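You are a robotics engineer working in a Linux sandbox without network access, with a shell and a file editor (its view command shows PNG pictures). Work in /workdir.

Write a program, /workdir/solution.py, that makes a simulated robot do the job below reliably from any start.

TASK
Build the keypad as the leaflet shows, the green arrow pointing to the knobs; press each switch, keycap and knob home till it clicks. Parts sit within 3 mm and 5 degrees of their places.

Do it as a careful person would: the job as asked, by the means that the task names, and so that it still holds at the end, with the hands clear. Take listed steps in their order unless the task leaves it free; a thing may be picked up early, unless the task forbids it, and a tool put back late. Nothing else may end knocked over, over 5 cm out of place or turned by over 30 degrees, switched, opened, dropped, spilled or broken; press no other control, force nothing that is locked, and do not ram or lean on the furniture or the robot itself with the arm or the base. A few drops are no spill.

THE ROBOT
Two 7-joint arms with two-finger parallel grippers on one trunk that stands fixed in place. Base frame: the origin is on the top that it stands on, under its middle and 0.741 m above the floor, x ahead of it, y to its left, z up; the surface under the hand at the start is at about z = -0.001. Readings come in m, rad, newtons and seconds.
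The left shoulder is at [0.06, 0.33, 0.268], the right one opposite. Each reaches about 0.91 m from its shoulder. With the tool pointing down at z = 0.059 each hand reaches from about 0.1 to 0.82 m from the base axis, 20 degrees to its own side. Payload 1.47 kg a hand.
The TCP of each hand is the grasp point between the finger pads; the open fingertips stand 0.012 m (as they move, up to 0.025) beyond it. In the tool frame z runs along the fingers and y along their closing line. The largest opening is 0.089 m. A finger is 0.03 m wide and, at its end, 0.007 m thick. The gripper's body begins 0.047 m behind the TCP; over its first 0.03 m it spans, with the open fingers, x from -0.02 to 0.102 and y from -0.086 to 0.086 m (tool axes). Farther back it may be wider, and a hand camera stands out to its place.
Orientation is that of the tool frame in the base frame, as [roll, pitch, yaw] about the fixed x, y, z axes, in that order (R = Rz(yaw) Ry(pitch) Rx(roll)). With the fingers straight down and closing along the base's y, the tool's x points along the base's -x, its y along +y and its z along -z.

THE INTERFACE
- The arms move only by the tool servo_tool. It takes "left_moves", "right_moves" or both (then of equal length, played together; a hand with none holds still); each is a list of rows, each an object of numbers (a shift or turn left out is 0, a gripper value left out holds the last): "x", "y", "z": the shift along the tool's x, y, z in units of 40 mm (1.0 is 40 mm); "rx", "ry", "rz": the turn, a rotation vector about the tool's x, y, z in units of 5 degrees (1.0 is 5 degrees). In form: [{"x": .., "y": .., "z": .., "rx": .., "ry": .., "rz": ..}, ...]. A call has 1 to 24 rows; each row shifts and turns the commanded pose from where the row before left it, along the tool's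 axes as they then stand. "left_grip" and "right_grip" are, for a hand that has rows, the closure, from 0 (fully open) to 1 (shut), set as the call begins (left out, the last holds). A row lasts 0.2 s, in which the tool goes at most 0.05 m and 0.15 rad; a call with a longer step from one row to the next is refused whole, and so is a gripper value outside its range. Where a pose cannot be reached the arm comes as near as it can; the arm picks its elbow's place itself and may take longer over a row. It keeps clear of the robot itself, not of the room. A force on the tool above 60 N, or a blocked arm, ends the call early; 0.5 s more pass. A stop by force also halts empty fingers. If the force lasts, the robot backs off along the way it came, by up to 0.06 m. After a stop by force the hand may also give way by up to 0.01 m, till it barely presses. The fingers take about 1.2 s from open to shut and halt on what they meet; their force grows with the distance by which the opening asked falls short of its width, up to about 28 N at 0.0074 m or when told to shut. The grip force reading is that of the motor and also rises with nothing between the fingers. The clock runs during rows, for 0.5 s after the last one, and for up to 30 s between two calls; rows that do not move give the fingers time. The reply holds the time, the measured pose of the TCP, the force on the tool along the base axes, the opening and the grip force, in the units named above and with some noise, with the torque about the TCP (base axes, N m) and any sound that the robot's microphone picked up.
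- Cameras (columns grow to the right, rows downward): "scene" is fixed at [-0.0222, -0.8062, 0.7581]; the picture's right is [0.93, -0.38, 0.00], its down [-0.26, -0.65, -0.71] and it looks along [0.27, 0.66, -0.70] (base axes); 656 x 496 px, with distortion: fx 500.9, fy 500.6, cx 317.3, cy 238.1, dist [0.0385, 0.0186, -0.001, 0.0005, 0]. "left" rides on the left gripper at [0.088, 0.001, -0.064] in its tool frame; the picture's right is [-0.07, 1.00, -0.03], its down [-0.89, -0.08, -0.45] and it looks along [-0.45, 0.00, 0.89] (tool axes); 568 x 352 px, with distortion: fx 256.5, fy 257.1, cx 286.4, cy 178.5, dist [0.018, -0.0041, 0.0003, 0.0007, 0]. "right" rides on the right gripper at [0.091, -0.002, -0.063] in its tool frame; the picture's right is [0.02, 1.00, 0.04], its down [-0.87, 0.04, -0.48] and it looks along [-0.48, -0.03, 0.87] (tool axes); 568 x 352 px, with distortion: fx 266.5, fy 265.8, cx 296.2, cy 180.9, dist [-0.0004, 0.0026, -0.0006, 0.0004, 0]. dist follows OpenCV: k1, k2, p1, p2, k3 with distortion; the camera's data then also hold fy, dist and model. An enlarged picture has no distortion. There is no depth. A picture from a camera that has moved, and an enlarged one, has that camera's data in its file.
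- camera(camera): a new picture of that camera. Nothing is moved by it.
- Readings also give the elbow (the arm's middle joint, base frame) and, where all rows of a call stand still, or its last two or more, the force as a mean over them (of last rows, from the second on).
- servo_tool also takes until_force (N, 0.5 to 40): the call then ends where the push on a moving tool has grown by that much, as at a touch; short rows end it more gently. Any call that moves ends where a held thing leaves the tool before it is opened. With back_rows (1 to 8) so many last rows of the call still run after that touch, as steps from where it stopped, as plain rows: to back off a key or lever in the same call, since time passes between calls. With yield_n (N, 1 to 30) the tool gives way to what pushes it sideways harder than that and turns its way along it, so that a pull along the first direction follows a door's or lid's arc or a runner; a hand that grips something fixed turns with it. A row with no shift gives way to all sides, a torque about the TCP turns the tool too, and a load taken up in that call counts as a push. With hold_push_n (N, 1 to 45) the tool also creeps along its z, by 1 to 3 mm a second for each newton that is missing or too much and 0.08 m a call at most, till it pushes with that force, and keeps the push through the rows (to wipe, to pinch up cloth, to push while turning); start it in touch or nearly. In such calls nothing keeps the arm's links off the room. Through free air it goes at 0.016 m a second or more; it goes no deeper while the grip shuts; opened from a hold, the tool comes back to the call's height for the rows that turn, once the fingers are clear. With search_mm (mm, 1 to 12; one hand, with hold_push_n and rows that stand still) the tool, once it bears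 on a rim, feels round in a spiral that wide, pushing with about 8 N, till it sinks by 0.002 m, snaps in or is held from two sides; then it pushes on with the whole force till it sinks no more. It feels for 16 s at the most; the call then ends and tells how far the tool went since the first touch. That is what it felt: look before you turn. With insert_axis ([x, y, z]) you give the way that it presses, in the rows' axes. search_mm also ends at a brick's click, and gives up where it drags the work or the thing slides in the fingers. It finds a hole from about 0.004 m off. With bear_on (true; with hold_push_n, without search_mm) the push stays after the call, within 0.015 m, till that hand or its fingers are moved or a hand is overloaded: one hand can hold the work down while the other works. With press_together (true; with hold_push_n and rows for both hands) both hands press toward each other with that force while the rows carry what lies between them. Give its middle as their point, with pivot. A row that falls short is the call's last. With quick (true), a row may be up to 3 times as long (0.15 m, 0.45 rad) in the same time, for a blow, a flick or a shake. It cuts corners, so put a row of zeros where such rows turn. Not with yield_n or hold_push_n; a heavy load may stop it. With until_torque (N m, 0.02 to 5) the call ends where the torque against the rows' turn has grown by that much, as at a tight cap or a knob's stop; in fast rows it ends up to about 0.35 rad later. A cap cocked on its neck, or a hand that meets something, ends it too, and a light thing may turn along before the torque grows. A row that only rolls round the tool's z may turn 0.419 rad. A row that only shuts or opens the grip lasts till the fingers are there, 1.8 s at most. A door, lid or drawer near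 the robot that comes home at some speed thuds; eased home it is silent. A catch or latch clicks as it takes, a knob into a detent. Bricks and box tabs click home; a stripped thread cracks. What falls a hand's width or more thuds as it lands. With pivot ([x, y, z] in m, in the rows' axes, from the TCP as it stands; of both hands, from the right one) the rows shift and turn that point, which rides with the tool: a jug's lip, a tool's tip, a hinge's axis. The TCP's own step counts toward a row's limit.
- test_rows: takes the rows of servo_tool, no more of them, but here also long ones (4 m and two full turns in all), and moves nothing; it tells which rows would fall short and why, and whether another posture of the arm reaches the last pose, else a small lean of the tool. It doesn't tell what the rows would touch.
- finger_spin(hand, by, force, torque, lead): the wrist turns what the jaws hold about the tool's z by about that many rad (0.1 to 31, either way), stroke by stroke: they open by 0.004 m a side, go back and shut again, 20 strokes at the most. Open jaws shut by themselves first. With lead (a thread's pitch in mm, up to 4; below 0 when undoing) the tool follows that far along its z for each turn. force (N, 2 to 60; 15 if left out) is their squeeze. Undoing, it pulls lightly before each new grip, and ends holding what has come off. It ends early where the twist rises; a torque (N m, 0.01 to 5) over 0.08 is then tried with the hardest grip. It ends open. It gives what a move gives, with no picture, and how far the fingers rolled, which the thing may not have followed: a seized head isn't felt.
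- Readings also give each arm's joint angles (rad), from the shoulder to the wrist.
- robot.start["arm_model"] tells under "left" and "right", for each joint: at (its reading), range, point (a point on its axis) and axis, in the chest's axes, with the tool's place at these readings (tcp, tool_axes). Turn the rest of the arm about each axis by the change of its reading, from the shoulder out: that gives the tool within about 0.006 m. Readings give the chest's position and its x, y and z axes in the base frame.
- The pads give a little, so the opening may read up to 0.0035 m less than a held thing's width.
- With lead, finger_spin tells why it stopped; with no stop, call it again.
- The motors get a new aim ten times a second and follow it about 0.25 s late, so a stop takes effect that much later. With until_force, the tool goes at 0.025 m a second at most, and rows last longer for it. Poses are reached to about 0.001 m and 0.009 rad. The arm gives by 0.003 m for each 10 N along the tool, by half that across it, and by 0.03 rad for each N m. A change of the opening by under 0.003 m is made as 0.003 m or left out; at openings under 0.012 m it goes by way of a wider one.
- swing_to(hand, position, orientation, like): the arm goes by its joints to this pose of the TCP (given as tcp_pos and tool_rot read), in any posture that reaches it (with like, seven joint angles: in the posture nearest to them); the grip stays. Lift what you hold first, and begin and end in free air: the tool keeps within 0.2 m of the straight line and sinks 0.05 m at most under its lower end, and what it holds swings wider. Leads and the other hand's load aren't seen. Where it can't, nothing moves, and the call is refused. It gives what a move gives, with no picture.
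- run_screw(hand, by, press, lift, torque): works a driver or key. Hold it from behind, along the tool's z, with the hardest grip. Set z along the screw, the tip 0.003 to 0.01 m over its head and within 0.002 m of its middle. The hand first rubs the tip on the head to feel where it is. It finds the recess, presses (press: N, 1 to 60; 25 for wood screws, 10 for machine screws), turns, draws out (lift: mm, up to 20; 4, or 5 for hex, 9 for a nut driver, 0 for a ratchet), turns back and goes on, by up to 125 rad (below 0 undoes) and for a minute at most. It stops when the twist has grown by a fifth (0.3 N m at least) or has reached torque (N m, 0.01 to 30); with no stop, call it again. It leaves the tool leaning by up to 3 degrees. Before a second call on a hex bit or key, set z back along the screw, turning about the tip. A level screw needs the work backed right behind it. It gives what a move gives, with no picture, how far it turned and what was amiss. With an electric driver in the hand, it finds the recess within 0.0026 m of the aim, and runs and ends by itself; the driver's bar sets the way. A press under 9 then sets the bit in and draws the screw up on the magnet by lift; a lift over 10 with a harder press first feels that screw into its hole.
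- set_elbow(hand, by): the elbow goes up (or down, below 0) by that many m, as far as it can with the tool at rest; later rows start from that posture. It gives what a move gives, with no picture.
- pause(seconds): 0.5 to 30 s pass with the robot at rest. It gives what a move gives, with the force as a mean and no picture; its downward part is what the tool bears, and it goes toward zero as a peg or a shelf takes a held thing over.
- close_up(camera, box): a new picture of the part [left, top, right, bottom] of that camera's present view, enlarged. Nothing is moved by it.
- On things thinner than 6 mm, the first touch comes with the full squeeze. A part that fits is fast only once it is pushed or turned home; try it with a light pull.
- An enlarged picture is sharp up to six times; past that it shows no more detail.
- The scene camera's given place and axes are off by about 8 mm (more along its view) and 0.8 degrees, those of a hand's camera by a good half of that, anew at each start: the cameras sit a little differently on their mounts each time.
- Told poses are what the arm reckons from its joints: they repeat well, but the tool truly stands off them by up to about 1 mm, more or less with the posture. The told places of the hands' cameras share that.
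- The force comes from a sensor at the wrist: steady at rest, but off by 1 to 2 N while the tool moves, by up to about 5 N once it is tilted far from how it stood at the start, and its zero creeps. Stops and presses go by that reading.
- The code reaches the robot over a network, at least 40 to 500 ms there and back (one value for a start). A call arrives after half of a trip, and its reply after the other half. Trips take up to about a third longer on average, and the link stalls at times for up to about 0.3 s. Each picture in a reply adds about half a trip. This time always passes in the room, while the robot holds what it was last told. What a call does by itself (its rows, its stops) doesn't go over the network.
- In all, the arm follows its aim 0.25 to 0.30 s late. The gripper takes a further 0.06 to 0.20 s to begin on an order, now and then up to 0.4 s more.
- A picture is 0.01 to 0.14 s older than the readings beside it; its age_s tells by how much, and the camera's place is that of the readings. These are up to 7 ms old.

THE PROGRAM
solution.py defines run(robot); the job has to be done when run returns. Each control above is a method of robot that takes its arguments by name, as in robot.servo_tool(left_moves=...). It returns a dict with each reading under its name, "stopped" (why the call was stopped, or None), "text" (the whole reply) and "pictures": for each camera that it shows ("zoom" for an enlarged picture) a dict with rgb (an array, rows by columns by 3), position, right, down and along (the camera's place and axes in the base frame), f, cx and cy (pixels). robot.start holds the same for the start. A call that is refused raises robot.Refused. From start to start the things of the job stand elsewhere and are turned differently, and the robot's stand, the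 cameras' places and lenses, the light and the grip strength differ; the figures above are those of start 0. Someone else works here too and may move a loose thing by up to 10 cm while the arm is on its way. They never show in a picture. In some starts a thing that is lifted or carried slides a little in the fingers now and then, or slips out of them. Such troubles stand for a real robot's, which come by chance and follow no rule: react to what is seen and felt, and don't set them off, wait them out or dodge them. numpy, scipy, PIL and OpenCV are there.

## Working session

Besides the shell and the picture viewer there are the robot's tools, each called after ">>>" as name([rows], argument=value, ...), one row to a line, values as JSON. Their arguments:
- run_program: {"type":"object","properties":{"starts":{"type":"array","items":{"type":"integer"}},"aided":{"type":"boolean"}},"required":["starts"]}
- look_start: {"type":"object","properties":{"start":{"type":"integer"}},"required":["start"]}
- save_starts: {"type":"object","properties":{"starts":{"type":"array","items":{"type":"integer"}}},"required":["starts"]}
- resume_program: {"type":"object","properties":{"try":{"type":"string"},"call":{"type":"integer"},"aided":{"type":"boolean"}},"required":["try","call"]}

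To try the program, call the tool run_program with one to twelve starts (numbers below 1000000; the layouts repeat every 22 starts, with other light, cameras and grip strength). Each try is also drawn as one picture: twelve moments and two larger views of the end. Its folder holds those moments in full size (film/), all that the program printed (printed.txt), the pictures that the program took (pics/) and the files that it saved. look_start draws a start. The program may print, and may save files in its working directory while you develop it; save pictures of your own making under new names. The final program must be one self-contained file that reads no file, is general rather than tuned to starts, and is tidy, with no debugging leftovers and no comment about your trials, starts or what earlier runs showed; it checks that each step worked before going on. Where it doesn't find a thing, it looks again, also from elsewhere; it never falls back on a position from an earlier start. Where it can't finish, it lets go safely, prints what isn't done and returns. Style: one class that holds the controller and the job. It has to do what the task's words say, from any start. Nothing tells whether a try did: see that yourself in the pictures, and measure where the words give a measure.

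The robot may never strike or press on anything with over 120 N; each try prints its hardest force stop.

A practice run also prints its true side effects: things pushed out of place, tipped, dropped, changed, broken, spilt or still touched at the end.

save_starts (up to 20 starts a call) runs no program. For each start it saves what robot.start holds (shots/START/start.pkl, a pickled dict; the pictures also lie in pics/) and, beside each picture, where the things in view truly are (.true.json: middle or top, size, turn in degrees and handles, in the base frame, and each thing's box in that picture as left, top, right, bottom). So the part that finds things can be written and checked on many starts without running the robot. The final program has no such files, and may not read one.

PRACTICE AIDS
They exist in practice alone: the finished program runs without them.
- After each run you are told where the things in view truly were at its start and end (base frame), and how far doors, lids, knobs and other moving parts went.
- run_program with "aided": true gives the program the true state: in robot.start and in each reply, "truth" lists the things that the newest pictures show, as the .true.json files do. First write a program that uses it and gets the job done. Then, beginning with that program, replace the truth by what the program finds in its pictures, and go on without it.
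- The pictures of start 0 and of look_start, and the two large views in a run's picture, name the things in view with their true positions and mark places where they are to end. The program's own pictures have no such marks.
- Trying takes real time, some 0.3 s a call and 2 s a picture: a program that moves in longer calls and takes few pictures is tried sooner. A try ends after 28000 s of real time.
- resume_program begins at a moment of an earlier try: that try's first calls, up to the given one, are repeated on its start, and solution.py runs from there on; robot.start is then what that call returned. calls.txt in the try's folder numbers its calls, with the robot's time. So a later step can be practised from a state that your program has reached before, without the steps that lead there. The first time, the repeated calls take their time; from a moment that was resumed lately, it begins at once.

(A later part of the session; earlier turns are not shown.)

```bash
cd /workdir && cat src/g_job.py
```

```text
    # ------------------------------------------------------------ the case

    def plate_height(self):
        return self.table + CASE_HEIGHT * self.scale

    def case_block(self):
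        return body("case", self.case.place, self.case.axes, self.scale)

    def spot_case(self, view, span=8 * MM):
        """The case in this view, or None. It takes less to believe that it is still where it was than that it is elsewhere."""
        rough = view.camera not in self.calibrations
        if self.case:
            guess = body("plate", lifted(self.case.place, self.plate_height()), turn("z", yaw_of(self.case)), self.scale)
            case = fit_case(view, guess, self.stacks, span, rough)
            if case.seen >= 3 and case.likeness > (0.45 if case_shift(guess, case) < 2 * MM else 0.6):
                self.case = case
                return case
        case = find_case(view, self.plate_height(), self.scale, self.stacks, rough)
        if case.likeness < 0.68 or case.seen < 5 or self.sight(view, in_room(case, lifted(SEATS, 0))).sum() < 3:
            return None
        self.case = case
        return case

    def seek_case(self, first_views=()):
        views = itertools.chain(first_views, self.survey(focus=self.case and self.case.place), self.survey())
        if not any(self.spot_case(view) for view in views):
            raise LookupError("the case is nowhere to be seen")

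    def sight_case(self, hand):
        """Looks at the empty sockets from all the sides that the hand can reach, high and low by turns."""
        sightings = []
        bearing = np.arctan2(*(self.case.place - SHOULDER[hand])[1::-1])
        rolls = np.radians([-150, -90, -30, 30, 90, 150]) * (-1 if wrap(self.pose(hand)[3] - bearing) > 0 else 1)
        for yaw in bearing + rolls:
            height, back = ((0.075, 0.03), (0.14, 0.0))[len(sightings) % 3 == 1]
            middle = in_room(self.case, lifted(SOCKETS.mean(0), 0)) - back * heading(yaw)
            poses = np.array([pose_at(middle + side * heading(yaw + np.pi / 2), self.table + height + lift, yaw)
                              for lift in (0, 0.05) for side in (0, -0.04, 0.04)])
            if not self.travel(hand, poses[np.argmin(self.pose_costs(hand, poses) + 0.1 * np.arange(6))], opening=0.0):
                continue
            view, before = self.look(hand), self.case
            case = self.spot_case(view, 20 * MM)
            if not case:
                self.seek_case()
            if not case or sightings and norm((case.place - before.place)[:2]) > 30 * MM:
                raise RuntimeError("the case is not where it was")
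            holes = [seated(case, seat, "hole") for seat in range(len(SOCKETS))]
            sightings.append((case, match_edges(view, holes, 0.7 * MM, 1.5 * MM)))
        if not sightings:
            self.seek_case()
        if len(sightings) < 3:
            raise RuntimeError(f"the {hand} hand can't get round the case")
        return sightings

    def touch_plate(self, hand, case):
        """The height at which the hand's shut fingers meet the plate."""
        spots = list(itertools.product((0.035, 0.0, -0.05), np.arange(8) * np.pi / 4))
        poses = np.array([pose_at(in_room(case, (x, 0, 0)), case.place[2], yaw_of(case) + yaw) for x, yaw in spots])
        near_sockets = np.array([abs(np.sin(yaw)) * (x < 0.03) for x, yaw in spots])
        for pose in self.best_first(hand, poses, near_sockets)[:8]:
            if self.travel(hand, self.above(pose), pose, opening=0.0):
                self.move(hand, raised(pose, 0.02))
                touched = self.feel(hand, raised(pose, -0.016), slow=0.036, pace=0.8 * MM)
                height = self.pose(hand)[2]
                self.rise(hand)
                if touched:
                    return height
                break
        raise RuntimeError(f"the {hand} hand did not touch the plate")

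    def calibrate(self, hand):
        """Measures the hand's camera, the size of the keypad and the table's height on the empty case."""
        sightings = self.sight_case(hand)
        _, case, disagreement = fit_mount(sightings)
        if disagreement > 0.6 * MM:
            raise RuntimeError("the views of the case disagree")
        height = self.touch_plate(hand, case)
        self.calibrations[hand] = Item(sightings=sightings, height=height, scale=case.scale)
        self.scale = np.mean([one.scale for one in self.calibrations.values()])
        self.table = np.mean([one.height for one in self.calibrations.values()]) - CASE_HEIGHT * self.scale
        for camera, one in self.calibrations.items():
            self.mount[camera], self.case, _ = fit_mount(one.sightings, one.height, self.scale)

    # ------------------------------------------------------------ the loose parts

    def missing(self):
        """The kinds of the parts that are neither fitted nor known to lie somewhere."""
        known = [part.kind for part in self.parts + list(filter(None, self.held.values()))]
        return Counter(NEEDED) - Counter(known + [kind for stack in self.stacks for kind in stack])

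    def spots_on_table(self, view):
        """Pairs of (place, how far off it may be) where the view shows something small on the table."""
        spots = small_things(view, self.table + 8 * MM)
        beside = (abs(on_body(self.case, spots)[:, :2]) > CASE_HALF + (8 * MM if self.trace is None else -5 * MM)).any(1)
        if self.trace is None:
            beside &= ~hidden(view.position, spots, [self.case_block()])
        for spot in spots[beside]:
            if all(norm(spot - middle_of(part)) > (20 * MM if self.trace is None else 6 * MM) for part in self.parts):
                yield lifted(spot, self.table), 18 * MM

    def spots_on_case(self):
        """Pairs of (place, how far off it may be) that cover where a part may have fallen on the case."""
        for seat, stack in enumerate(self.stacks):
            fitting = {"hole": ["switch"], "shaft": ["knob"], "switch": COLOURS}.get(stack[-1], [])
            for kind in set(fitting) & set(self.missing()):
                home = seated(self.case, seat, kind).place
                if norm((home - self.trace)[:2]) < 0.04:
                    yield home + MM * UP, 2 * MM
        for tile in itertools.product((-0.052, 0, 0.052), (-0.024, 0.024), [0]):
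            yield in_room(self.case, tile), 28 * MM

    def take_stock(self, view, spots, dismissed):
        """Adds the parts that the view shows at these spots. Spots that show none are added to dismissed.

        It takes more to believe in a fallen part, or in one where the fingers have reached in vain.
        """
        zoom = None
        for spot, span in spots:
            middle = spot + 8 * MM * UP
            if (not self.missing() or not self.sight(view, middle[None])[0]
                    or sum(norm(spot - known) < 10 * MM for known in dismissed) > 2):
                continue
            if not zoom or not in_picture(zoom, project(zoom, middle + lifted(SQUARE, 0) * max(span, 18 * MM))).all():
                zoom = self.look(view.camera, middle, span + 0.018)
            known = [thing for thing in self.parts + assembly(self.case, self.stacks)[1:]
                     if thing.shape.solids and norm(thing.place - spot) < span + 0.04]
            on_table = spot[2] < self.table + MM
            zoom.blinds = view.blinds + known + ([moved(self.case_block(), -0.2 * MM * UP)] if on_table else [])
            part = identify(zoom, self.missing(), spot, self.scale, span)
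            if on_table and self.trace is not None:
                ray = view.position - middle
                on_tray = identify(zoom, self.missing(), spot + ray / ray[2] * TRAY_HEIGHT * self.scale, self.scale, span)
                part = on_tray if on_tray.likeness > part.likeness + (0.15 if on_tray.tip > part.tip == 0 else 0.05) else part
            apart = all(norm(middle_of(part) - middle_of(thing)) > 9 * MM or thing.kind == "shaft" for thing in known)
            doubts = bool(part.tip) + min(sum(norm(foot_of(part) - place) < 10 * MM for place in self.letdowns), 3)
            if part.likeness > 0.64 + 0.05 * max(doubts - self.vain_searches, 0) and apart and share_shown(zoom, part) > 0.7:
                self.parts.append(part)
            else:
                dismissed.append(spot)

    def note_bare_spots(self, view):
        """Keeps in mind where, among the parts, the view shows room to put one down."""
        spots = lifted([thing.place + 0.05 * heading(angle) for thing in self.parts + [self.case]
                        for angle in self.random.uniform(0, 2 * np.pi, 4)], self.table)
        spots = spots[self.sight(view, spots)]
        if len(spots):
            self.bare_spots += list(spots[is_bare(view, spots)])

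    def seek_parts(self):
        """Looks for the missing parts, first of all near the trace: the place where one was last known to be."""
        views = self.survey(self.calibrations, self.trace)
        if self.trace is not None:
            nearest = min(self.calibrations, key=lambda hand: norm(self.pose(hand)[:3] - self.trace))
            views = itertools.chain([self.look(nearest)], views)
        dismissed = []
        for view in views:
            self.take_stock(view, self.spots_on_table(view), dismissed)
            if self.trace is not None:
                self.take_stock(view, self.spots_on_case(), dismissed)
            self.note_bare_spots(view)
            if not self.missing():
                self.trace = None
                return
        self.vain_searches += 1
        if self.vain_searches > 2:
            raise LookupError("nowhere to be seen: " + ", ".join(self.missing().elements()))

    # ------------------------------------------------------------ choosing how to hold a part

    def opening_for(self, kind, margin):
        return GRIP_WIDTH[kind] * self.scale + 2 * margin

    def crowding(self, poses, part, things):
        """A cost for each pose at which the fingers come near one of these bodies, open or on the part."""
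        things = [thing for thing in things if thing is not part]
        wide, close = (finger_room(poses, self.opening_for(part.kind, margin), things) for margin in (4 * MM, -MM))
        return np.where(wide < 0, np.inf, np.maximum(3 * MM - wide, 0) / MM) + 3 * (close < 0)

    def grasps(self, part):
        """Poses at which the fingers can take a standing part, each with a cost for being tilted or off its middle."""
        for yaw in np.arange(0, 6.2, max(symmetry(part.kind, 180), np.pi / 8)):
            for tilt, ahead, cost in GRASPS:
                # A fingertip whose lower corner lies beside the part can reach farther down.
                slope = np.radians(abs(tilt))
                beside = max(FINGER_HALF * np.cos(slope) - (np.sign(tilt) * ahead + 7) * MM, 0)
                height = max(GRIP_HEIGHT[part.kind] * self.scale - beside * np.tan(slope), 1.5 * MM)
                yield low_pose(part.place + height * UP, yaw_of(part) + yaw, tilt, ahead), cost

    @staticmethod
    def righting_grasps(part):
        """Poses at which the fingers can take a fallen part, with their costs.

        A tilted hand can right it; a straight one can only carry it to where there is more room.
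        """
        for quarter in range(4):
            ways = [(0, 0, 5.0), (0, 7, 6.0), (0, -7, 6.0)]
            if quarter == 0 or part.tip == 180:
                ways += [(-25, 0, 0.0), (-14, 0, 0.8), (-25, -6, 1.5)]
            if quarter == 2 or part.tip == 180:
                ways += [(55, 10, 2.0)]
            for tilt, ahead, cost in ways:
                yield low_pose(foot_of(part) + 1.5 * MM * UP, yaw_of(part) + quarter * np.pi / 2, tilt, ahead), cost

    @staticmethod
    def gripped(part, tcp, axes):
        """How a part sits in the tool once the fingers have centred and squared it.

        A fallen part is reckoned to be tipped by just as much as this grasp can make good.
        """
        yaw, tilt = pose_of(tcp, axes)[3:]
        spin = turn("z", wrap(yaw - yaw_of(part), np.pi / 2))
        if part.tip:
            spin = turn("z", yaw) @ turn("y", -np.sign(round(tilt, 1)) * RIGHTING) @ part.axes.T
        middle = middle_of(part)
        return held_by(moved(part, axes[:, 1] * ((tcp - middle) @ axes[:, 1]), spin, middle), tcp, axes)

    def seat_poses(self, held, seat):
        """The poses that bring a held part home at a seat, each with a cost for the room that the fingers have."""
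        home = seated(self.case, seat, held.kind)
        turns = np.arange(0, 6.2, max(symmetry(held.kind), np.pi / 6))
        poses = poses_for(held, home.place, yaw_of(home) + turns)
        neighbours = [seated(self.case, k, stack[-1]) for k, stack in enumerate(self.stacks) if k != seat]
        return poses, np.where(abs(poses[:, 4]) < MOST_TILT, self.crowding(poses, held, neighbours), np.inf)

    def pick_options(self, parts, seat=None):
        """Triples of (hand, part, grasp), best first. It counts against a grasp if it won't do at the seat."""
        options = []
        for part in parts:
            poses, costs = map(np.array, zip(*(self.righting_grasps if part.tip else self.grasps)(part)))
            near = [thing for thing in self.parts + assembly(self.case, self.stacks) if norm(thing.place - part.place) < 0.07]
            costs += self.crowding(poses, part, near + [self.case_block()])
            costs += np.minimum(0.08 * snagged(poses, self.opening_for(part.kind, 4 * MM), self.snags), 8)
            ends = [] if seat is None else [self.seat_poses(self.gripped(part, *frame), seat) for frame in zip(*tool_frames(poses))]
            for hand in self.calibrations:
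                total = costs + self.effort(hand, poses)
                if ends:
                    seat_poses, seat_costs = map(np.concatenate, zip(*ends))
                    total += 2 * self.failed_seats[hand, seat]
                    total += np.minimum((self.pose_costs(hand, seat_poses) + seat_costs).reshape(len(poses), -1).min(1), 2.5)
                options += [(cost, hand, part, pose) for cost, pose in zip(total, poses) if np.isfinite(cost)]
        return [option[1:] for option in sorted(options, key=lambda option: option[0])]

    # ------------------------------------------------------------ picking and putting down

    def fetch(self, parts, seat=None):
        """Picks up one of these parts. Returns the hand that holds it."""
        for hand, part, pose in self.pick_options(parts, seat)[:12]:
            if self.travel(hand, self.above(pose), pose, opening=self.opening_for(part.kind, 4 * MM)):
                self.pick(hand, part, pose)
                return hand
        self.drag_clear(parts[0])
        raise RuntimeError(f"the {parts[0].kind} was hemmed in")

    def hover_at_best(self, poses, costs, *sequels):
        """Takes the hand that is better placed, shut, to above the best of these poses. Returns it and the pose's index.

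        Each sequel lists, for every pose, one more that has to be in reach after it.
< truncated lines 259-318 >
...edges_near(view, lifted(pose, lowest_of(self.pose(hand))))])
        raise RuntimeError(f"the {part.kind} could not be taken where it was seen")

    def carried(self, hand):
        tcp, axes = self.frame(hand)
        return moved(self.held[hand], tcp, axes, np.zeros(3))

    def look_past(self, hand):
        """A view of the room in which the held part counts as a blind."""
        view = self.look(hand)
        if self.held[hand]:
            view.blinds = view.blinds + [self.carried(hand)]
        return view

    def check_hold(self, hand):
        """Looks how the part sits in the fingers. Returns whether it was made out."""
        part = self.carried(hand)
        view = self.look(hand, middle_of(part), 0.02)
        seen = find_held(view, part, self.frame(hand)[1])
        if seen.likeness < 0.5:
            return False
        if seen.axes[:, 2] @ part.axes[:, 2] > np.cos(np.radians(3)):
            # The picture tells a small change of range or pitch less surely than the grasp did.
            slide, ray = middle_of(seen) - middle_of(part), unit(middle_of(part) - view.position)
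            doubt = 0.75 if norm(np.cross(slide, ray)) < 1.2 * MM else 0.0
            seen = moved(part, slide - doubt * ray * (slide @ ray))
        self.held[hand] = held_by(seen, *self.frame(hand))
        return True

    def let_go(self, hand):
        self.held[hand] = None
        self.set_opening(hand, self.gap(hand) + 6 * MM)
        self.rise(hand)

    def put_down(self, hand):
        """Stands the held part on a bare spot of the table where it is easy to take again, square to the case if it can."""
        held = self.held[hand]
        spots = lifted(self.bare_spots[-300:], self.table)
        free = (abs(on_body(self.case, spots)[:, :2]) > CASE_HALF + 0.04).any(1)
        for part in self.parts:
            free &= norm(spots - part.place) > 0.042
        turns = np.tile(np.arange(4) * np.pi / 2, len(spots))
        poses = poses_for(held, np.repeat(spots, 4, 0), yaw_of(self.case) + turns)
        poses[:, 2] = np.maximum(poses[:, 2], self.table + FINGER_HALF * abs(np.sin(poses[:, 4])))
        handy = sum(np.minimum(self.pose_costs(one, poses * (1, 1, 1, 1, 0)), 1).reshape(-1, 4).mean(1)
                    for one in self.calibrations)
        for pose in self.best_first(hand, poses, np.repeat(np.where(free, handy, np.inf), 4) + 0.5 * (turns > 0))[:10]:
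            lookout = self.above(np.r_[pose[:4], min(pose[4], np.radians(20))])
            if not self.travel(hand, lookout, self.above(pose), pose):
                continue
            if is_bare(self.look_past(hand), lifted(pose, self.table)[None])[0]:
                self.move(hand, self.above(pose))
                self.feel(hand, raised(pose, -8 * MM), slow=16 * MM)
                if self.pose(hand)[2] < pose[2] + 8 * MM:
                    self.shift(hand, MM * UP)
                    self.trace = pose[:3]
                    return self.let_go(hand)
                self.rise(hand)
            self.failed_poses[hand].append(pose)
        raise RuntimeError(f"there is no room to put the {held.kind} down")

    # ------------------------------------------------------------ fitting

    def sight_seat(self, hand):
        """Finds the case anew from where the hand is."""
        before = self.case
        found = self.spot_case(self.look_past(hand))
        if not found or case_shift(before, found) > 12 * MM:
            self.rise(hand)
            if not found:
                self.seek_case()
            raise RuntimeError("the case has moved")

    def line_up(self, hand, seat):
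        """Brings the held part to just above its seat, by sight of both. Returns whether it got there."""
        for _ in range(4):
            if not self.check_hold(hand):
                return False
            self.sight_seat(hand)
            poses, _ = self.seat_poses(self.held[hand], seat)
            home = poses[np.argmin(abs(wrap(poses[:, 3] - self.pose(hand)[3])))]
            if abs(home[4] - self.pose(hand)[4]) > np.radians(12):
                return False
            entry = top_of(seated(self.case, seat, self.stacks[seat][-1])) - seated(self.case, seat, self.held[hand].kind).place
            ready = raised(home, entry[2] + 2.5 * MM)
            if norm(ready[:3] - self.pose(hand)[:3]) < 2.5 * MM:
                self.settle(hand, ready, (0.45 * MM, 0.45 * MM, 2 * MM))
                return True
            self.feel(hand, ready, slow=3 * MM)
        return False

    def press(self, hand, most):
        """Pushes down harder step by step till something clicks, the hand slips or the push is at its most.

        Then eases off. Returns the last push.
        """
        clicks, unloaded, height = self.clicks, self.force(hand), self.pose(hand)[2]
        # An arm that pushes down spreads away from its shoulder, which would drag the case along.
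        lean = 0.2 * unit(lifted(SHOULDER[hand] - self.pose(hand)[:3], 0))
        load, pushed = np.zeros(3), np.zeros(3)
        for _ in range(10):
            if self.clicks > clicks or load[2] > most or self.pose(hand)[2] < height - 2.5 * MM:
                break
            step = MM * (lean - UP) + lifted(load * ARM_GIVE, 0) / 2
            self.shift(hand, step, 3)
            load, pushed = self.force(hand) - unloaded, pushed + 3 * step
        if norm(load) > 5:
            self.shift(hand, lifted(-pushed, min(-pushed[2], load[2] * ARM_GIVE[2])))
        return load[2]

    def way_to_go(self, hand, seat):
        """How far the held part is above its home."""
        part = self.carried(hand)
        return (part.place - seated(self.case, seat, part.kind).place)[2]

    def push_home(self, hand, seat):
        """Sinks the lined-up part, feels for the way in if it stands on a rim, and presses it. Returns whether it went in."""
        clicks, unloaded = self.clicks, self.force(hand)
        self.shift(hand, -2 * MM * UP, int(self.way_to_go(hand, seat) / (2 * MM)) + 3, until_force=4.0)
        if self.clicks == clicks and self.way_to_go(hand, seat) > ENTERED:
            self.servo(hand, [{}] * 6, hold_push_n=12, search_mm=2, insert_axis=(-UP @ self.frame(hand)[1]).tolist())
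            self.shift(hand, (self.force(hand) - unloaded) * ARM_GIVE)
        way_to_go = self.way_to_go(hand, seat)
        if self.clicks == clicks and way_to_go < ENTERED + 2 * MM:
            self.press(hand, 18)
        return self.clicks > clicks or way_to_go < ENTERED

    def draw_out(self, hand, ready, unloaded):
        """Lifts a part that didn't go in to the ready pose, rocking it if it is jammed. Returns whether it came free.

        A part that would take the case along is set back, to be pressed from above.
        """
        jammed = self.pose(hand)
        for sway in np.radians([0, 2, 4, 6]):
            rocking = [ready + (0, 0, 3 * MM, *sway * corner) for corner in SQUARE if sway]
            self.move(hand, *rocking, ready, step=3 * MM)
            if self.force(hand)[2] > unloaded[2] - 1.5:
                return True
        self.move(hand, jammed, step=3 * MM)
        return False

    def insert(self, hand, seat):
        """Carries the held part to its seat and sets it in. Returns whether it went in."""
        poses, crowding = self.seat_poses(self.held[hand], seat)
        if not any(self.travel(hand, self.above(pose), pose) for pose in self.best_first(hand, poses, crowding)[:3]):
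            return False
        for _ in range(3):
            if not self.line_up(hand, seat):
                break
            ready, unloaded = self.pose(hand), self.force(hand)
            if self.push_home(hand, seat):
                return True
            if not self.draw_out(hand, np.r_[self.pose(hand)[:2], ready[2:]], unloaded):
                return True
        self.rise(hand)
        return False

    def sits_in(self, part, seat):
        """Whether a loose part stands in this seat the right way round, so that a press would send it home."""
        home = seated(self.case, seat, part.kind)
        return (norm(part.place - home.place) < 3 * MM and part.axes[2, 2] > np.cos(np.radians(10))
                and (part.kind == "knob" or abs(wrap(yaw_of(part) - yaw_of(home), symmetry(part.kind))) < np.radians(8)))

    def press_top(self, part, seat):
        """Presses with shut fingers on a part that stands in its seat, till it clicks."""
        top = top_of(part)
        poses = np.array([low_pose(top, yaw, tilt, np.sign(tilt) * 14)
                          for yaw in yaw_of(self.case) + np.arange(8) * np.pi / 4 for tilt in (0, 20, -20)])
        hand, k = self.hover_at_best(poses, 4 * abs(poses[:, 4]))
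        self.lose_track(part)
        self.sight_seat(hand)
        home = seated(self.case, seat, part.kind)
        seen = find_part(self.look(hand, middle_of(home), 0.022), part.kind, home.place + MM * UP, self.scale, 4 * MM, GLARE)
        if seen.likeness < 0.55 or not self.sits_in(seen, seat):
            raise RuntimeError(f"the {part.kind} does not stand in its seat")
        pose = poses[k] + (*(top_of(home) - top), 0, 0)
        clicks = self.clicks
        touched = self.feel(hand, raised(pose, -4 * MM), slow=9 * MM)
        proud = self.pose(hand)[2] - pose[2] if touched else np.inf
        push = self.press(hand, 46) if self.clicks == clicks and proud < 4 * MM else 0.0
        self.rise(hand)
        # A part that is down and bears the hardest push has clicked before.
        if self.clicks == clicks and (push < 35 or proud > 1.2 * MM):
            raise RuntimeError(f"the {part.kind} did not click")
        self.trace = None

    def busy_hand(self):
        return next((hand for hand in HANDS if self.held[hand]), None)

    def candidates(self, kind):
        """The loose parts of a kind. One that has fallen on the case is taken first."""
        parts = [part for part in self.parts if part.kind == kind]
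        return [part for part in parts if part.place[2] > self.table + 0.01] or parts

    def tidy_up(self):
        """Finds the parts whose places aren't known and stands up those that have fallen over."""
        for _ in range(6):
            hand = self.busy_hand()
            if hand and not self.held[hand].tip:
                return
            if not hand:
                while self.missing():
                    self.seek_parts()
                fallen = [part for part in self.parts if part.tip]
                if not fallen:
                    return
                hand = self.fetch(fallen)
            self.put_down(hand)
        raise RuntimeError("a part will not stand up")

    def fit(self, seat, kind):
        """Gets a part of this kind into the seat and presses it till it clicks."""
        self.tidy_up()
        standing = next((part for part in self.parts if part.kind == kind and self.sits_in(part, seat)), None)
        if not standing:
            hand = self.busy_hand() or self.fetch(self.candidates(kind), seat)
            clicks = self.clicks
            if not self.insert(hand, seat):
                self.failed_seats[hand, seat] += 1
                self.put_down(hand)
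                raise RuntimeError(f"the {kind} did not go in")
            if self.clicks == clicks:
                standing = seated(self.case, seat, kind)
                self.parts.append(standing)
            else:
                self.stacks[seat].append(kind)
            self.let_go(hand)
        if standing:
            self.press_top(standing, seat)
            self.stacks[seat].append(kind)

    # ------------------------------------------------------------ the job

    def persist(self, step, *arguments, tries=16):
        """Tries a step till it works, each time with the hands up from the work."""
        for remaining in reversed(range(tries)):
            try:
                for hand in HANDS:
                    self.get_clear(hand)
                return step(*arguments)
            except (RuntimeError, self.robot.Refused):
                if not remaining:
                    raise

    def steps(self):
        """Pairs of (seat, kind of part) in the leaflet's order."""
        return [*enumerate(["switch"] * len(SOCKETS)), *enumerate(self.colours or ["keycap"] * len(SOCKETS)),
                *enumerate(["knob"] * len(SHAFTS), len(SOCKETS))]

    def build(self):
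        self.read_leaflet()
        self.persist(self.seek_case, [self.first_views[hand] for hand in HANDS], tries=3)
        for hand in sorted(HANDS, key=lambda hand: norm(SHOULDER[hand] - self.case.place)):
            with contextlib.suppress(RuntimeError):
                self.persist(self.calibrate, hand, tries=4)
        if not self.calibrations:
            raise RuntimeError("neither hand could measure the case")
        for seat, kind in self.steps():
            self.persist(lambda: kind in self.stacks[seat] or self.fit(seat, kind))

    def inspect(self):
        """Looks at the finished keypad till each cap and knob has been seen in its seat, the right way round."""
        doubtful = {seat: stack[-1] for seat, stack in enumerate(self.stacks)}
        for view in itertools.islice(self.survey(self.calibrations, self.case.place), 3):
            for seat, kind in list(doubtful.items()) if self.spot_case(view) else []:
                home = seated(self.case, seat, kind)
                seen = find_part(self.look(view.camera, middle_of(home)), kind, home.place, self.scale, 3 * MM, GLARE)
                if seen.likeness > 0.5 and self.sits_in(seen, seat):
                    del doubtful[seat]
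            if not doubtful:
                return
        raise RuntimeError("not seen in their seats: " + ", ".join(doubtful.values()))

    def withdraw(self, hand):
        """Sets down what the hand still holds and lifts it clear of the work."""
        with contextlib.suppress(RuntimeError, self.robot.Refused):
            if self.held[hand]:
                self.persist(self.put_down, hand, tries=1)
        with contextlib.suppress(RuntimeError, self.robot.Refused):
            if self.held[hand]:
                self.feel(hand, raised(self.pose(hand), self.table - self.pose(hand)[2]), slow=0.08)
                self.let_go(hand)
            self.get_clear(hand)
            if self.walls and self.pose(hand)[2] < self.table + 0.15:
                self.travel(hand, pose_at(self.pose(hand), self.table + 0.18, self.pose(hand)[3]))

    def work(self):
        try:
            self.build()
            self.persist(self.inspect, tries=2)
        except (RuntimeError, LookupError, self.robot.Refused) as trouble:
            undone = [f"{kind} in seat {seat + 1}" for seat, kind in self.steps() if kind not in self.stacks[seat]]
            print(f"Stopped: {trouble}. Not fitted: {', '.join(undone) or 'nothing'}.")
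        else:
            print("The keypad is built.")
        for hand in HANDS:
            self.withdraw(hand)


def run(robot):
    KeypadJob(robot).work()
```

```bash
cd /workdir && sed -n 255,322p src/g_job.py; cat src/d_find.py
```

```text
    def hover_at_best(self, poses, costs, *sequels):
        """Takes the hand that is better placed, shut, to above the best of these poses. Returns it and the pose's index.

        Each sequel lists, for every pose, one more that has to be in reach after it.
        """
        totals = {(hand, k): total for hand in self.calibrations
                  for k, total in enumerate(self.effort(hand, poses) + costs) if np.isfinite(total)}
        for hand, k in sorted(totals, key=totals.get)[:10]:
            if self.travel(hand, self.above(poses[k]), poses[k], *(sequel[k] for sequel in sequels), opening=0.0):
                return hand, k
        raise RuntimeError("a part is out of reach")

    def drag_clear(self, part):
        """Draws a part out into the open with the shut fingers resting on its top."""
        others = [thing for thing in self.parts + assembly(self.case, self.stacks) + [self.case_block()] if thing is not part]
        poses, pulls, costs = [], [], []
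        for way in np.arange(16) * np.pi / 8:
            track = middle_of(part) + np.linspace(0.005, 0.03, 4)[:, None] * heading(way)
            room = np.min([gaps_to(others, track), cdist(track, self.snags).min(1, initial=1.0),
                           leaflet_gap(self.leaflet, track) / 2, rods_gap(track) / 3], axis=0)
            for yaw, tilt in itertools.product(way + np.arange(4) * np.pi / 2, (15, -15, -32, 50)):
                poses.append(low_pose(crest_of(part), yaw, tilt, np.sign(tilt) * 15 * np.cos(np.radians(tilt))))
                pulls.append((*0.03 * heading(way), 0, 0))
                costs.append(150 * np.maximum(0.04 - room, 0).mean())
        poses = np.array(poses)
        costs += 5.0 * (finger_room(poses, 0.0, others) < 0) + 2 * abs(poses[:, 4])
        ends = poses + pulls
        hand, k = self.hover_at_best(poses, costs, ends, [self.above(end) for end in ends])
        self.lose_track(part)
        self.letdowns.append(foot_of(part))
        self.parts = [known for known in self.parts if norm(known.place - part.place) > 0.035]
        if self.feel(hand, raised(poses[k], -4 * MM), slow=9 * MM):
            self.shift(hand, np.array(pulls[k][:3]) / 8, 8)

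    def lose_track(self, part):
        self.parts = [known for known in self.parts if known is not part]
        self.trace = part.place

    def pick(self, hand, part, pose):
        """Takes the part, over which the hand hovers, with the fingertips at this pose."""
        view = self.look(hand, middle_of(part), 0.022)
        seen = identify(view, [part.kind], foot_of(part), self.scale, 8 * MM, GLARE)
        twist = wrap(yaw_of(seen) - yaw_of(part), symmetry(part.kind, part.tip))
        self.lose_track(part)
        self.letdowns.append(foot_of(part))
        if seen.likeness < 0.55 or seen.tip != part.tip or abs(twist) > np.radians(30):
            raise RuntimeError(f"the {part.kind} does not lie as it was seen")
        pose = pose + (*(foot_of(seen) - foot_of(part)), twist, 0)
        self.failed_poses[hand].append(pose)
        touched = self.feel(hand, pose, slow=3 * MM)
        if self.pose(hand)[2] < pose[2] + 2.5 * MM:
            pose[2] = self.pose(hand)[2] + MM if touched else pose[2]
            self.settle(hand, pose, (1.5 * MM, 1.5 * MM, 0.6 * MM))
            self.set_opening(hand, 0.0)
            if abs(self.gap(hand) - self.opening_for(part.kind, 0)) < (6 * MM if part.tip else 2.5 * MM):
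                self.held[hand], self.trace = self.gripped(seen, *self.frame(hand)), None
                self.failed_poses[hand].pop()
                self.letdowns.pop()
                self.bare_spots.append(seen.place)
                return self.rise(hand)
            self.set_opening(hand, max(self.opening_for(part.kind, 4 * MM), self.gap(hand) + 5 * MM))
        else:
            view.blinds = view.blinds + [seen]
            self.snags = np.vstack([self.snags, edges_near(view, lifted(pose, lowest_of(self.pose(hand))))])
        raise RuntimeError(f"the {part.kind} could not be taken where it was seen")

    def carried(self, hand):
        tcp, axes = self.frame(hand)


# ---------------------------------------------------------------- finding the parts and the case

# How high over the plate the foot of a part is once it has clicked home.
SEATED = {"hole": 0.0, "shaft": 0.0, "switch": -6.1 * MM, "knob": 1.6 * MM, **dict.fromkeys(COLOURS, 5 * MM)}
# By how many degrees a part that has fallen over may lie tipped.
TIPS = {"switch": (103, 78, 139), "knob": (90, 180), **dict.fromkeys(COLOURS, (101, 180))}
GLARE = 0.7


def symmetry(kind, tip=0):
    """The smallest turn about the vertical after which a part looks the same."""
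    if tip % 180 or kind == "green" and not tip:
        return 2 * np.pi
    return np.radians(15) if kind == "knob" else np.pi / 2


def top_of(part):
    return in_room(part, UP * part.shape.corners[:, 2].max())


def middle_of(part):
    return (part.place + top_of(part)) / 2


def foot_of(part):
    """The point under a part's middle on the level on which it rests."""
    return lifted(middle_of(part), in_room(part, part.shape.corners)[:, 2].min())


def crest_of(part):
    """The point over a part's middle on the level of its highest corner."""
    return lifted(middle_of(part), in_room(part, part.shape.corners)[:, 2].max())


def resting(kind, foot, yaw, tip, scale):
    """A part that stands on a spot, or lies there tipped by so many degrees toward its yaw."""
    part = body(kind, foot, turn("z", yaw) @ turn("y", np.radians(tip)), scale)
    part.tip = tip
    if tip and kind != "switch":
        part.shape = SHAPES["fallen knob" if kind == "knob" else "fallen cap"]
    return moved(part, foot - foot_of(part))


def seated(case, seat, kind):
    return body(kind, in_room(case, lifted(SEATS[seat], SEATED[kind])), case.axes, case.scale)


def assembly(case, stacks):
    """The plate and what shows of each seat's stack of parts."""
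    return [case] + [seated(case, seat, kind) for seat, stack in enumerate(stacks) for kind in stack[1:] or stack]


def case_shift(before, after):
    return norm(in_room(after, lifted(SEATS, 0)) - in_room(before, lifted(SEATS, 0))).max()


def colours_at(view, points):
    return sample(cv2.blur(view.rgb, (3, 3)), project(view, points)[None])[0]


def off_colour(view, part, leeway):
    """How much its colours in the picture count against a part. A tint may be off by the leeway, as under glare."""
    if part.tip and part.kind == "switch":
        skin = in_room(part, SWITCH_SKIN)
        ground = np.median(colours_at(view, middle_of(part) + lifted(0.019 * circle(), 0)).mean(1))
        wrong = (colours_at(view, skin).mean(1) < 0.5 * ground) != (SWITCH_SKIN[:, 2] < 7 * MM)
        shown = ~hidden(view.position, skin, [part])
        return 0.4 * max(wrong[shown].mean() - 0.3, 0)
    spot, height, tint = TINTS[part.kind]
    colour = np.median(colours_at(view, in_room(part, lifted(SQUARE * spot, height) * MM)), axis=0) + 1
    return max(norm(colour / colour.max() - tint) - leeway, 0)


def likeness(view, part, leeway):
    """How well the picture bears out this part, by its outline, its mark and its colour: near 1 if it is there.

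    Edges that cover each other in the picture count as one.
    """
    match = match_edges(view, [part], 0.5 * MM, 0.6 * MM)
    if len(match.points) < 40:
        return 0.0
    pixels = project(view, match.points)
    weights = 1 / np.maximum(1 - cdist(pixels, pixels) / (MM * match.density), 0).sum(1)
    on_mark = norm(on_body(part, match.points)[:, :2]) < 5.5 * MM
    shares = [np.average(support(match)[group], weights=weights[group]) for group in (on_mark, ~on_mark) if group.sum() > 5]
    return (min(shares) + np.mean(shares)) / 2 - off_colour(view, part, leeway)


def share_shown(view, part):
    """How much of a part's outline lies in the picture and behind no blind."""
    points = edges_of(view.position, [part], MM).points
    return (in_picture(view, project(view, points)) & ~hidden(view.position, points, view.blinds)).mean()


def likeliest(things):
    return max(things, key=lambda thing: thing.likeness)


def find_part(view, kind, foot, scale, span, leeway=0.3, tip=0):
    """The best match for a part of this kind that rests near a spot, with its likeness."""
    yaws = np.arange(0, symmetry(kind, tip) - 0.01, np.pi / 24)
    part = search(view, [[resting(kind, foot, yaw, tip, scale)] for yaw in yaws], span, 0.6 * MM, masked=True)[0][1][0]
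    found = [refine([view], [moved(part, spin=turn("z", flip), about=middle_of(part))], windows=(1.2, 0.8, 0.5, 0.3))[0][0]
             for flip in ((0, np.pi) if tip % 180 else (0,))]
    for part in found:
        part.likeness = likeness(view, part, leeway)
    return likeliest(found)


def identify(view, kinds, foot, scale, span, leeway=0.3):
    """The best match near a spot for a part of one of these kinds. It is taken to lie only if that fits clearly better."""
    found = sorted((find_part(view, kind, foot, scale, span, leeway) for kind in kinds), key=lambda part: -part.likeness)
    found += [find_part(view, part.kind, foot, scale, span, leeway, tip) for part in found[:2] for tip in TIPS[part.kind]]
    return max(found, key=lambda part: part.likeness - (0.1 if part.tip else 0.0))


def find_held(view, part, axes):
    """The part between the fingers, with its likeness. It may have slid and turned on their pads."""
    freedom = np.vstack([np.hstack([axes.T * [[2 * MM], [0.5 * MM], [2 * MM]], np.zeros((3, 3))]),
                         np.hstack([np.zeros((3, 3)), axes.T * [[0.01], [0.05], [0.01]]])])
    corners = in_room(part, part.shape.corners)

    def fitted(guess):
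        (found,), _ = refine([view], guess, freedom, (1.2, 0.8, 0.5, 0.3))
        found.likeness = likeness(view, found, GLARE) - 15 * norm(in_room(found, part.shape.corners) - corners).mean()
        return found

    best = fitted([part])
    for pitch in np.radians([0, -10, 10, -20, 20, -32, 32]):
        if best.likeness > 0.72:
            break
        spin = Rotation.from_rotvec(pitch * axes[:, 1]).as_matrix()
        guesses = [[moved(part, -sunk * MM * UP, spin, middle_of(part))] for sunk in (0, 3, 6, -3)]
        best = likeliest([best, fitted(search(view, guesses, 9 * MM, 0.5 * MM)[0][1])])
    return best


def small_things(view, z):
    """Places on the level z where the view shows something small with edges all round, the clearest first."""
    plan, points, shown = plan_of(view, on_level(view, view.centre, z), 0.36, 1.5 * MM)
    gx, gy = (cv2.Scharr(plan, -1, *order, scale=1 / 16) for order in ((1, 0), (0, 1)))
    power = (gx * gx + gy * gy).sum(2) + 0.25 ** 2
    xx, xy, yy = (cv2.GaussianBlur(shown * product.sum(2) / power, (0, 0), 6) for product in (gx * gx, gx * gy, gy * gy))
    roundness = (xx + yy) / 2 - np.hypot((xx - yy) / 2, xy)
    peaks = (roundness > 0.03) & (roundness == cv2.dilate(roundness, np.ones((15, 15), np.uint8)))
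    return points[peaks][np.argsort(-roundness[peaks])]


def is_bare(view, places):
    """For each of these places on the table, whether the view shows no edge within a hand's room of it."""
    middle = places.mean(0)
    plan, points, shown = plan_of(view, middle, abs(places - middle).max() + 0.035, 1.5 * MM)
    covered = covered_cells(view, points)
    edges = (norm(edge_field(plan)) > 0.55) & (cv2.dilate(covered, np.ones((9, 9))) == 0)
    clutter = cv2.blur(np.float32(edges + 0.02 * (covered | ~shown)), (39, 39))
    return sample(clutter, (places - points[0, 0])[None, :, :2] / (1.5 * MM))[0] < 0.01


def edges_near(view, point):
    """Points on a point's level, and near it, where the view shows an edge that belongs to none of its blinds."""
    plan, points, shown = plan_of(view, point, 0.035, MM)
    beyond = 2 * points - view.position
    covered = cv2.dilate(covered_cells(view, beyond) | ~shown, np.ones((7, 7)))
    return points[(norm(edge_field(plan)) > 0.8) & (covered == 0)]


def case_likeness(match):
    """How well the picture bears out the plate's rim and, above all, the seats."""
    rim, seats = support(match)[match.owner == 0], support(match)[match.owner > 0]
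    return 0.3 * rim.sum() / (len(rim) + 3) + 0.7 * seats.sum() / (len(seats) + 3)


def fit_case(view, case, stacks, span, rough):
    """The case near a guess, with its likeness. A rough fit allows for a camera that is not yet calibrated."""
    guesses = [assembly(body("plate", case.place, turn("z", yaw) @ case.axes, scale), stacks)
               for yaw in np.radians([0, -1, 1, -2, 2])
               for scale in case.scale * (1.03 ** np.arange(-6, 7) if rough else np.ones(1))]
    found = search(view, guesses, span, MM)[0][1][0]
    place = view.position + (found.place - view.position) * case.scale / found.scale
    freedom = np.diag([5 * MM, 5 * MM, 5 * MM, 0.015, 0.015, 0.1] if rough else [5 * MM, 5 * MM, MM, 0.003, 0.003, 0.1])
    things, (match,) = refine([view], assembly(body("plate", place, found.axes, case.scale), stacks), freedom,
                              (1.5, 1.0, 0.6, 0.5), 1.2 * MM)
    return Item(**vars(things[0]), likeness=case_likeness(match), seen=len(set(match.owner)) - 1)


def find_case(view, z, scale, stacks, rough):
    """The best match for the case anywhere in the view."""
    middle = on_level(view, view.centre, z)
    guesses = [assembly(body("plate", middle, turn("z", yaw), scale), [["hole"]] * len(SOCKETS))
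               for yaw in np.radians(np.arange(0, 360, 4))]
    return max((fit_case(view, moved(things[0], spin=turn("z", flip)), stacks, 6 * MM, rough)
                for _, things in search(view, guesses, 0.3, 3 * MM, count=2) for flip in (0, np.pi)),
               key=lambda case: case.likeness * min(case.seen, 5))


def fit_mount(sightings, plate_height=None, scale=None):
    """How a hand's camera sits on its mount, from pairs of (the case as one view showed it, its edges there).

    Returns the mount, the case, and the largest shift that a single view needed to agree with the others.
    """
    first = sightings[0][0]

    def case_of(x):
        return body("plate", first.place + x[6:9], turn("z", yaw_of(first) + x[9]), first.scale + x[10])

    def errors(x):
        case, jitters = case_of(x), x[11:].reshape(-1, 6)
        terms = [match.strength / 0.3 * misses(match, in_room(case, on_body(seen, match.points)),
                                               remounted(match.view.told, x[:6] + jitter))
                 for (seen, match), jitter in zip(sightings, jitters)]
        height = 0.0 if plate_height is None else (case.place[2] - plate_height) / (0.1 * MM)
        size = (case.scale - 0.96) / 0.04 if scale is None else (case.scale - scale) / 0.0002
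        return np.concatenate([*terms, *(jitters / np.repeat([0.15 * MM, 0.0005], 3)),
                               x[:6] / np.repeat([5 * MM, 0.01], 3), [height, size]])

    x = least_squares(errors, np.zeros(11 + 6 * len(sightings)), x_scale=MM).x
    return x[:6], case_of(x), norm(x[11:].reshape(-1, 6)[:, :3]).max()
```

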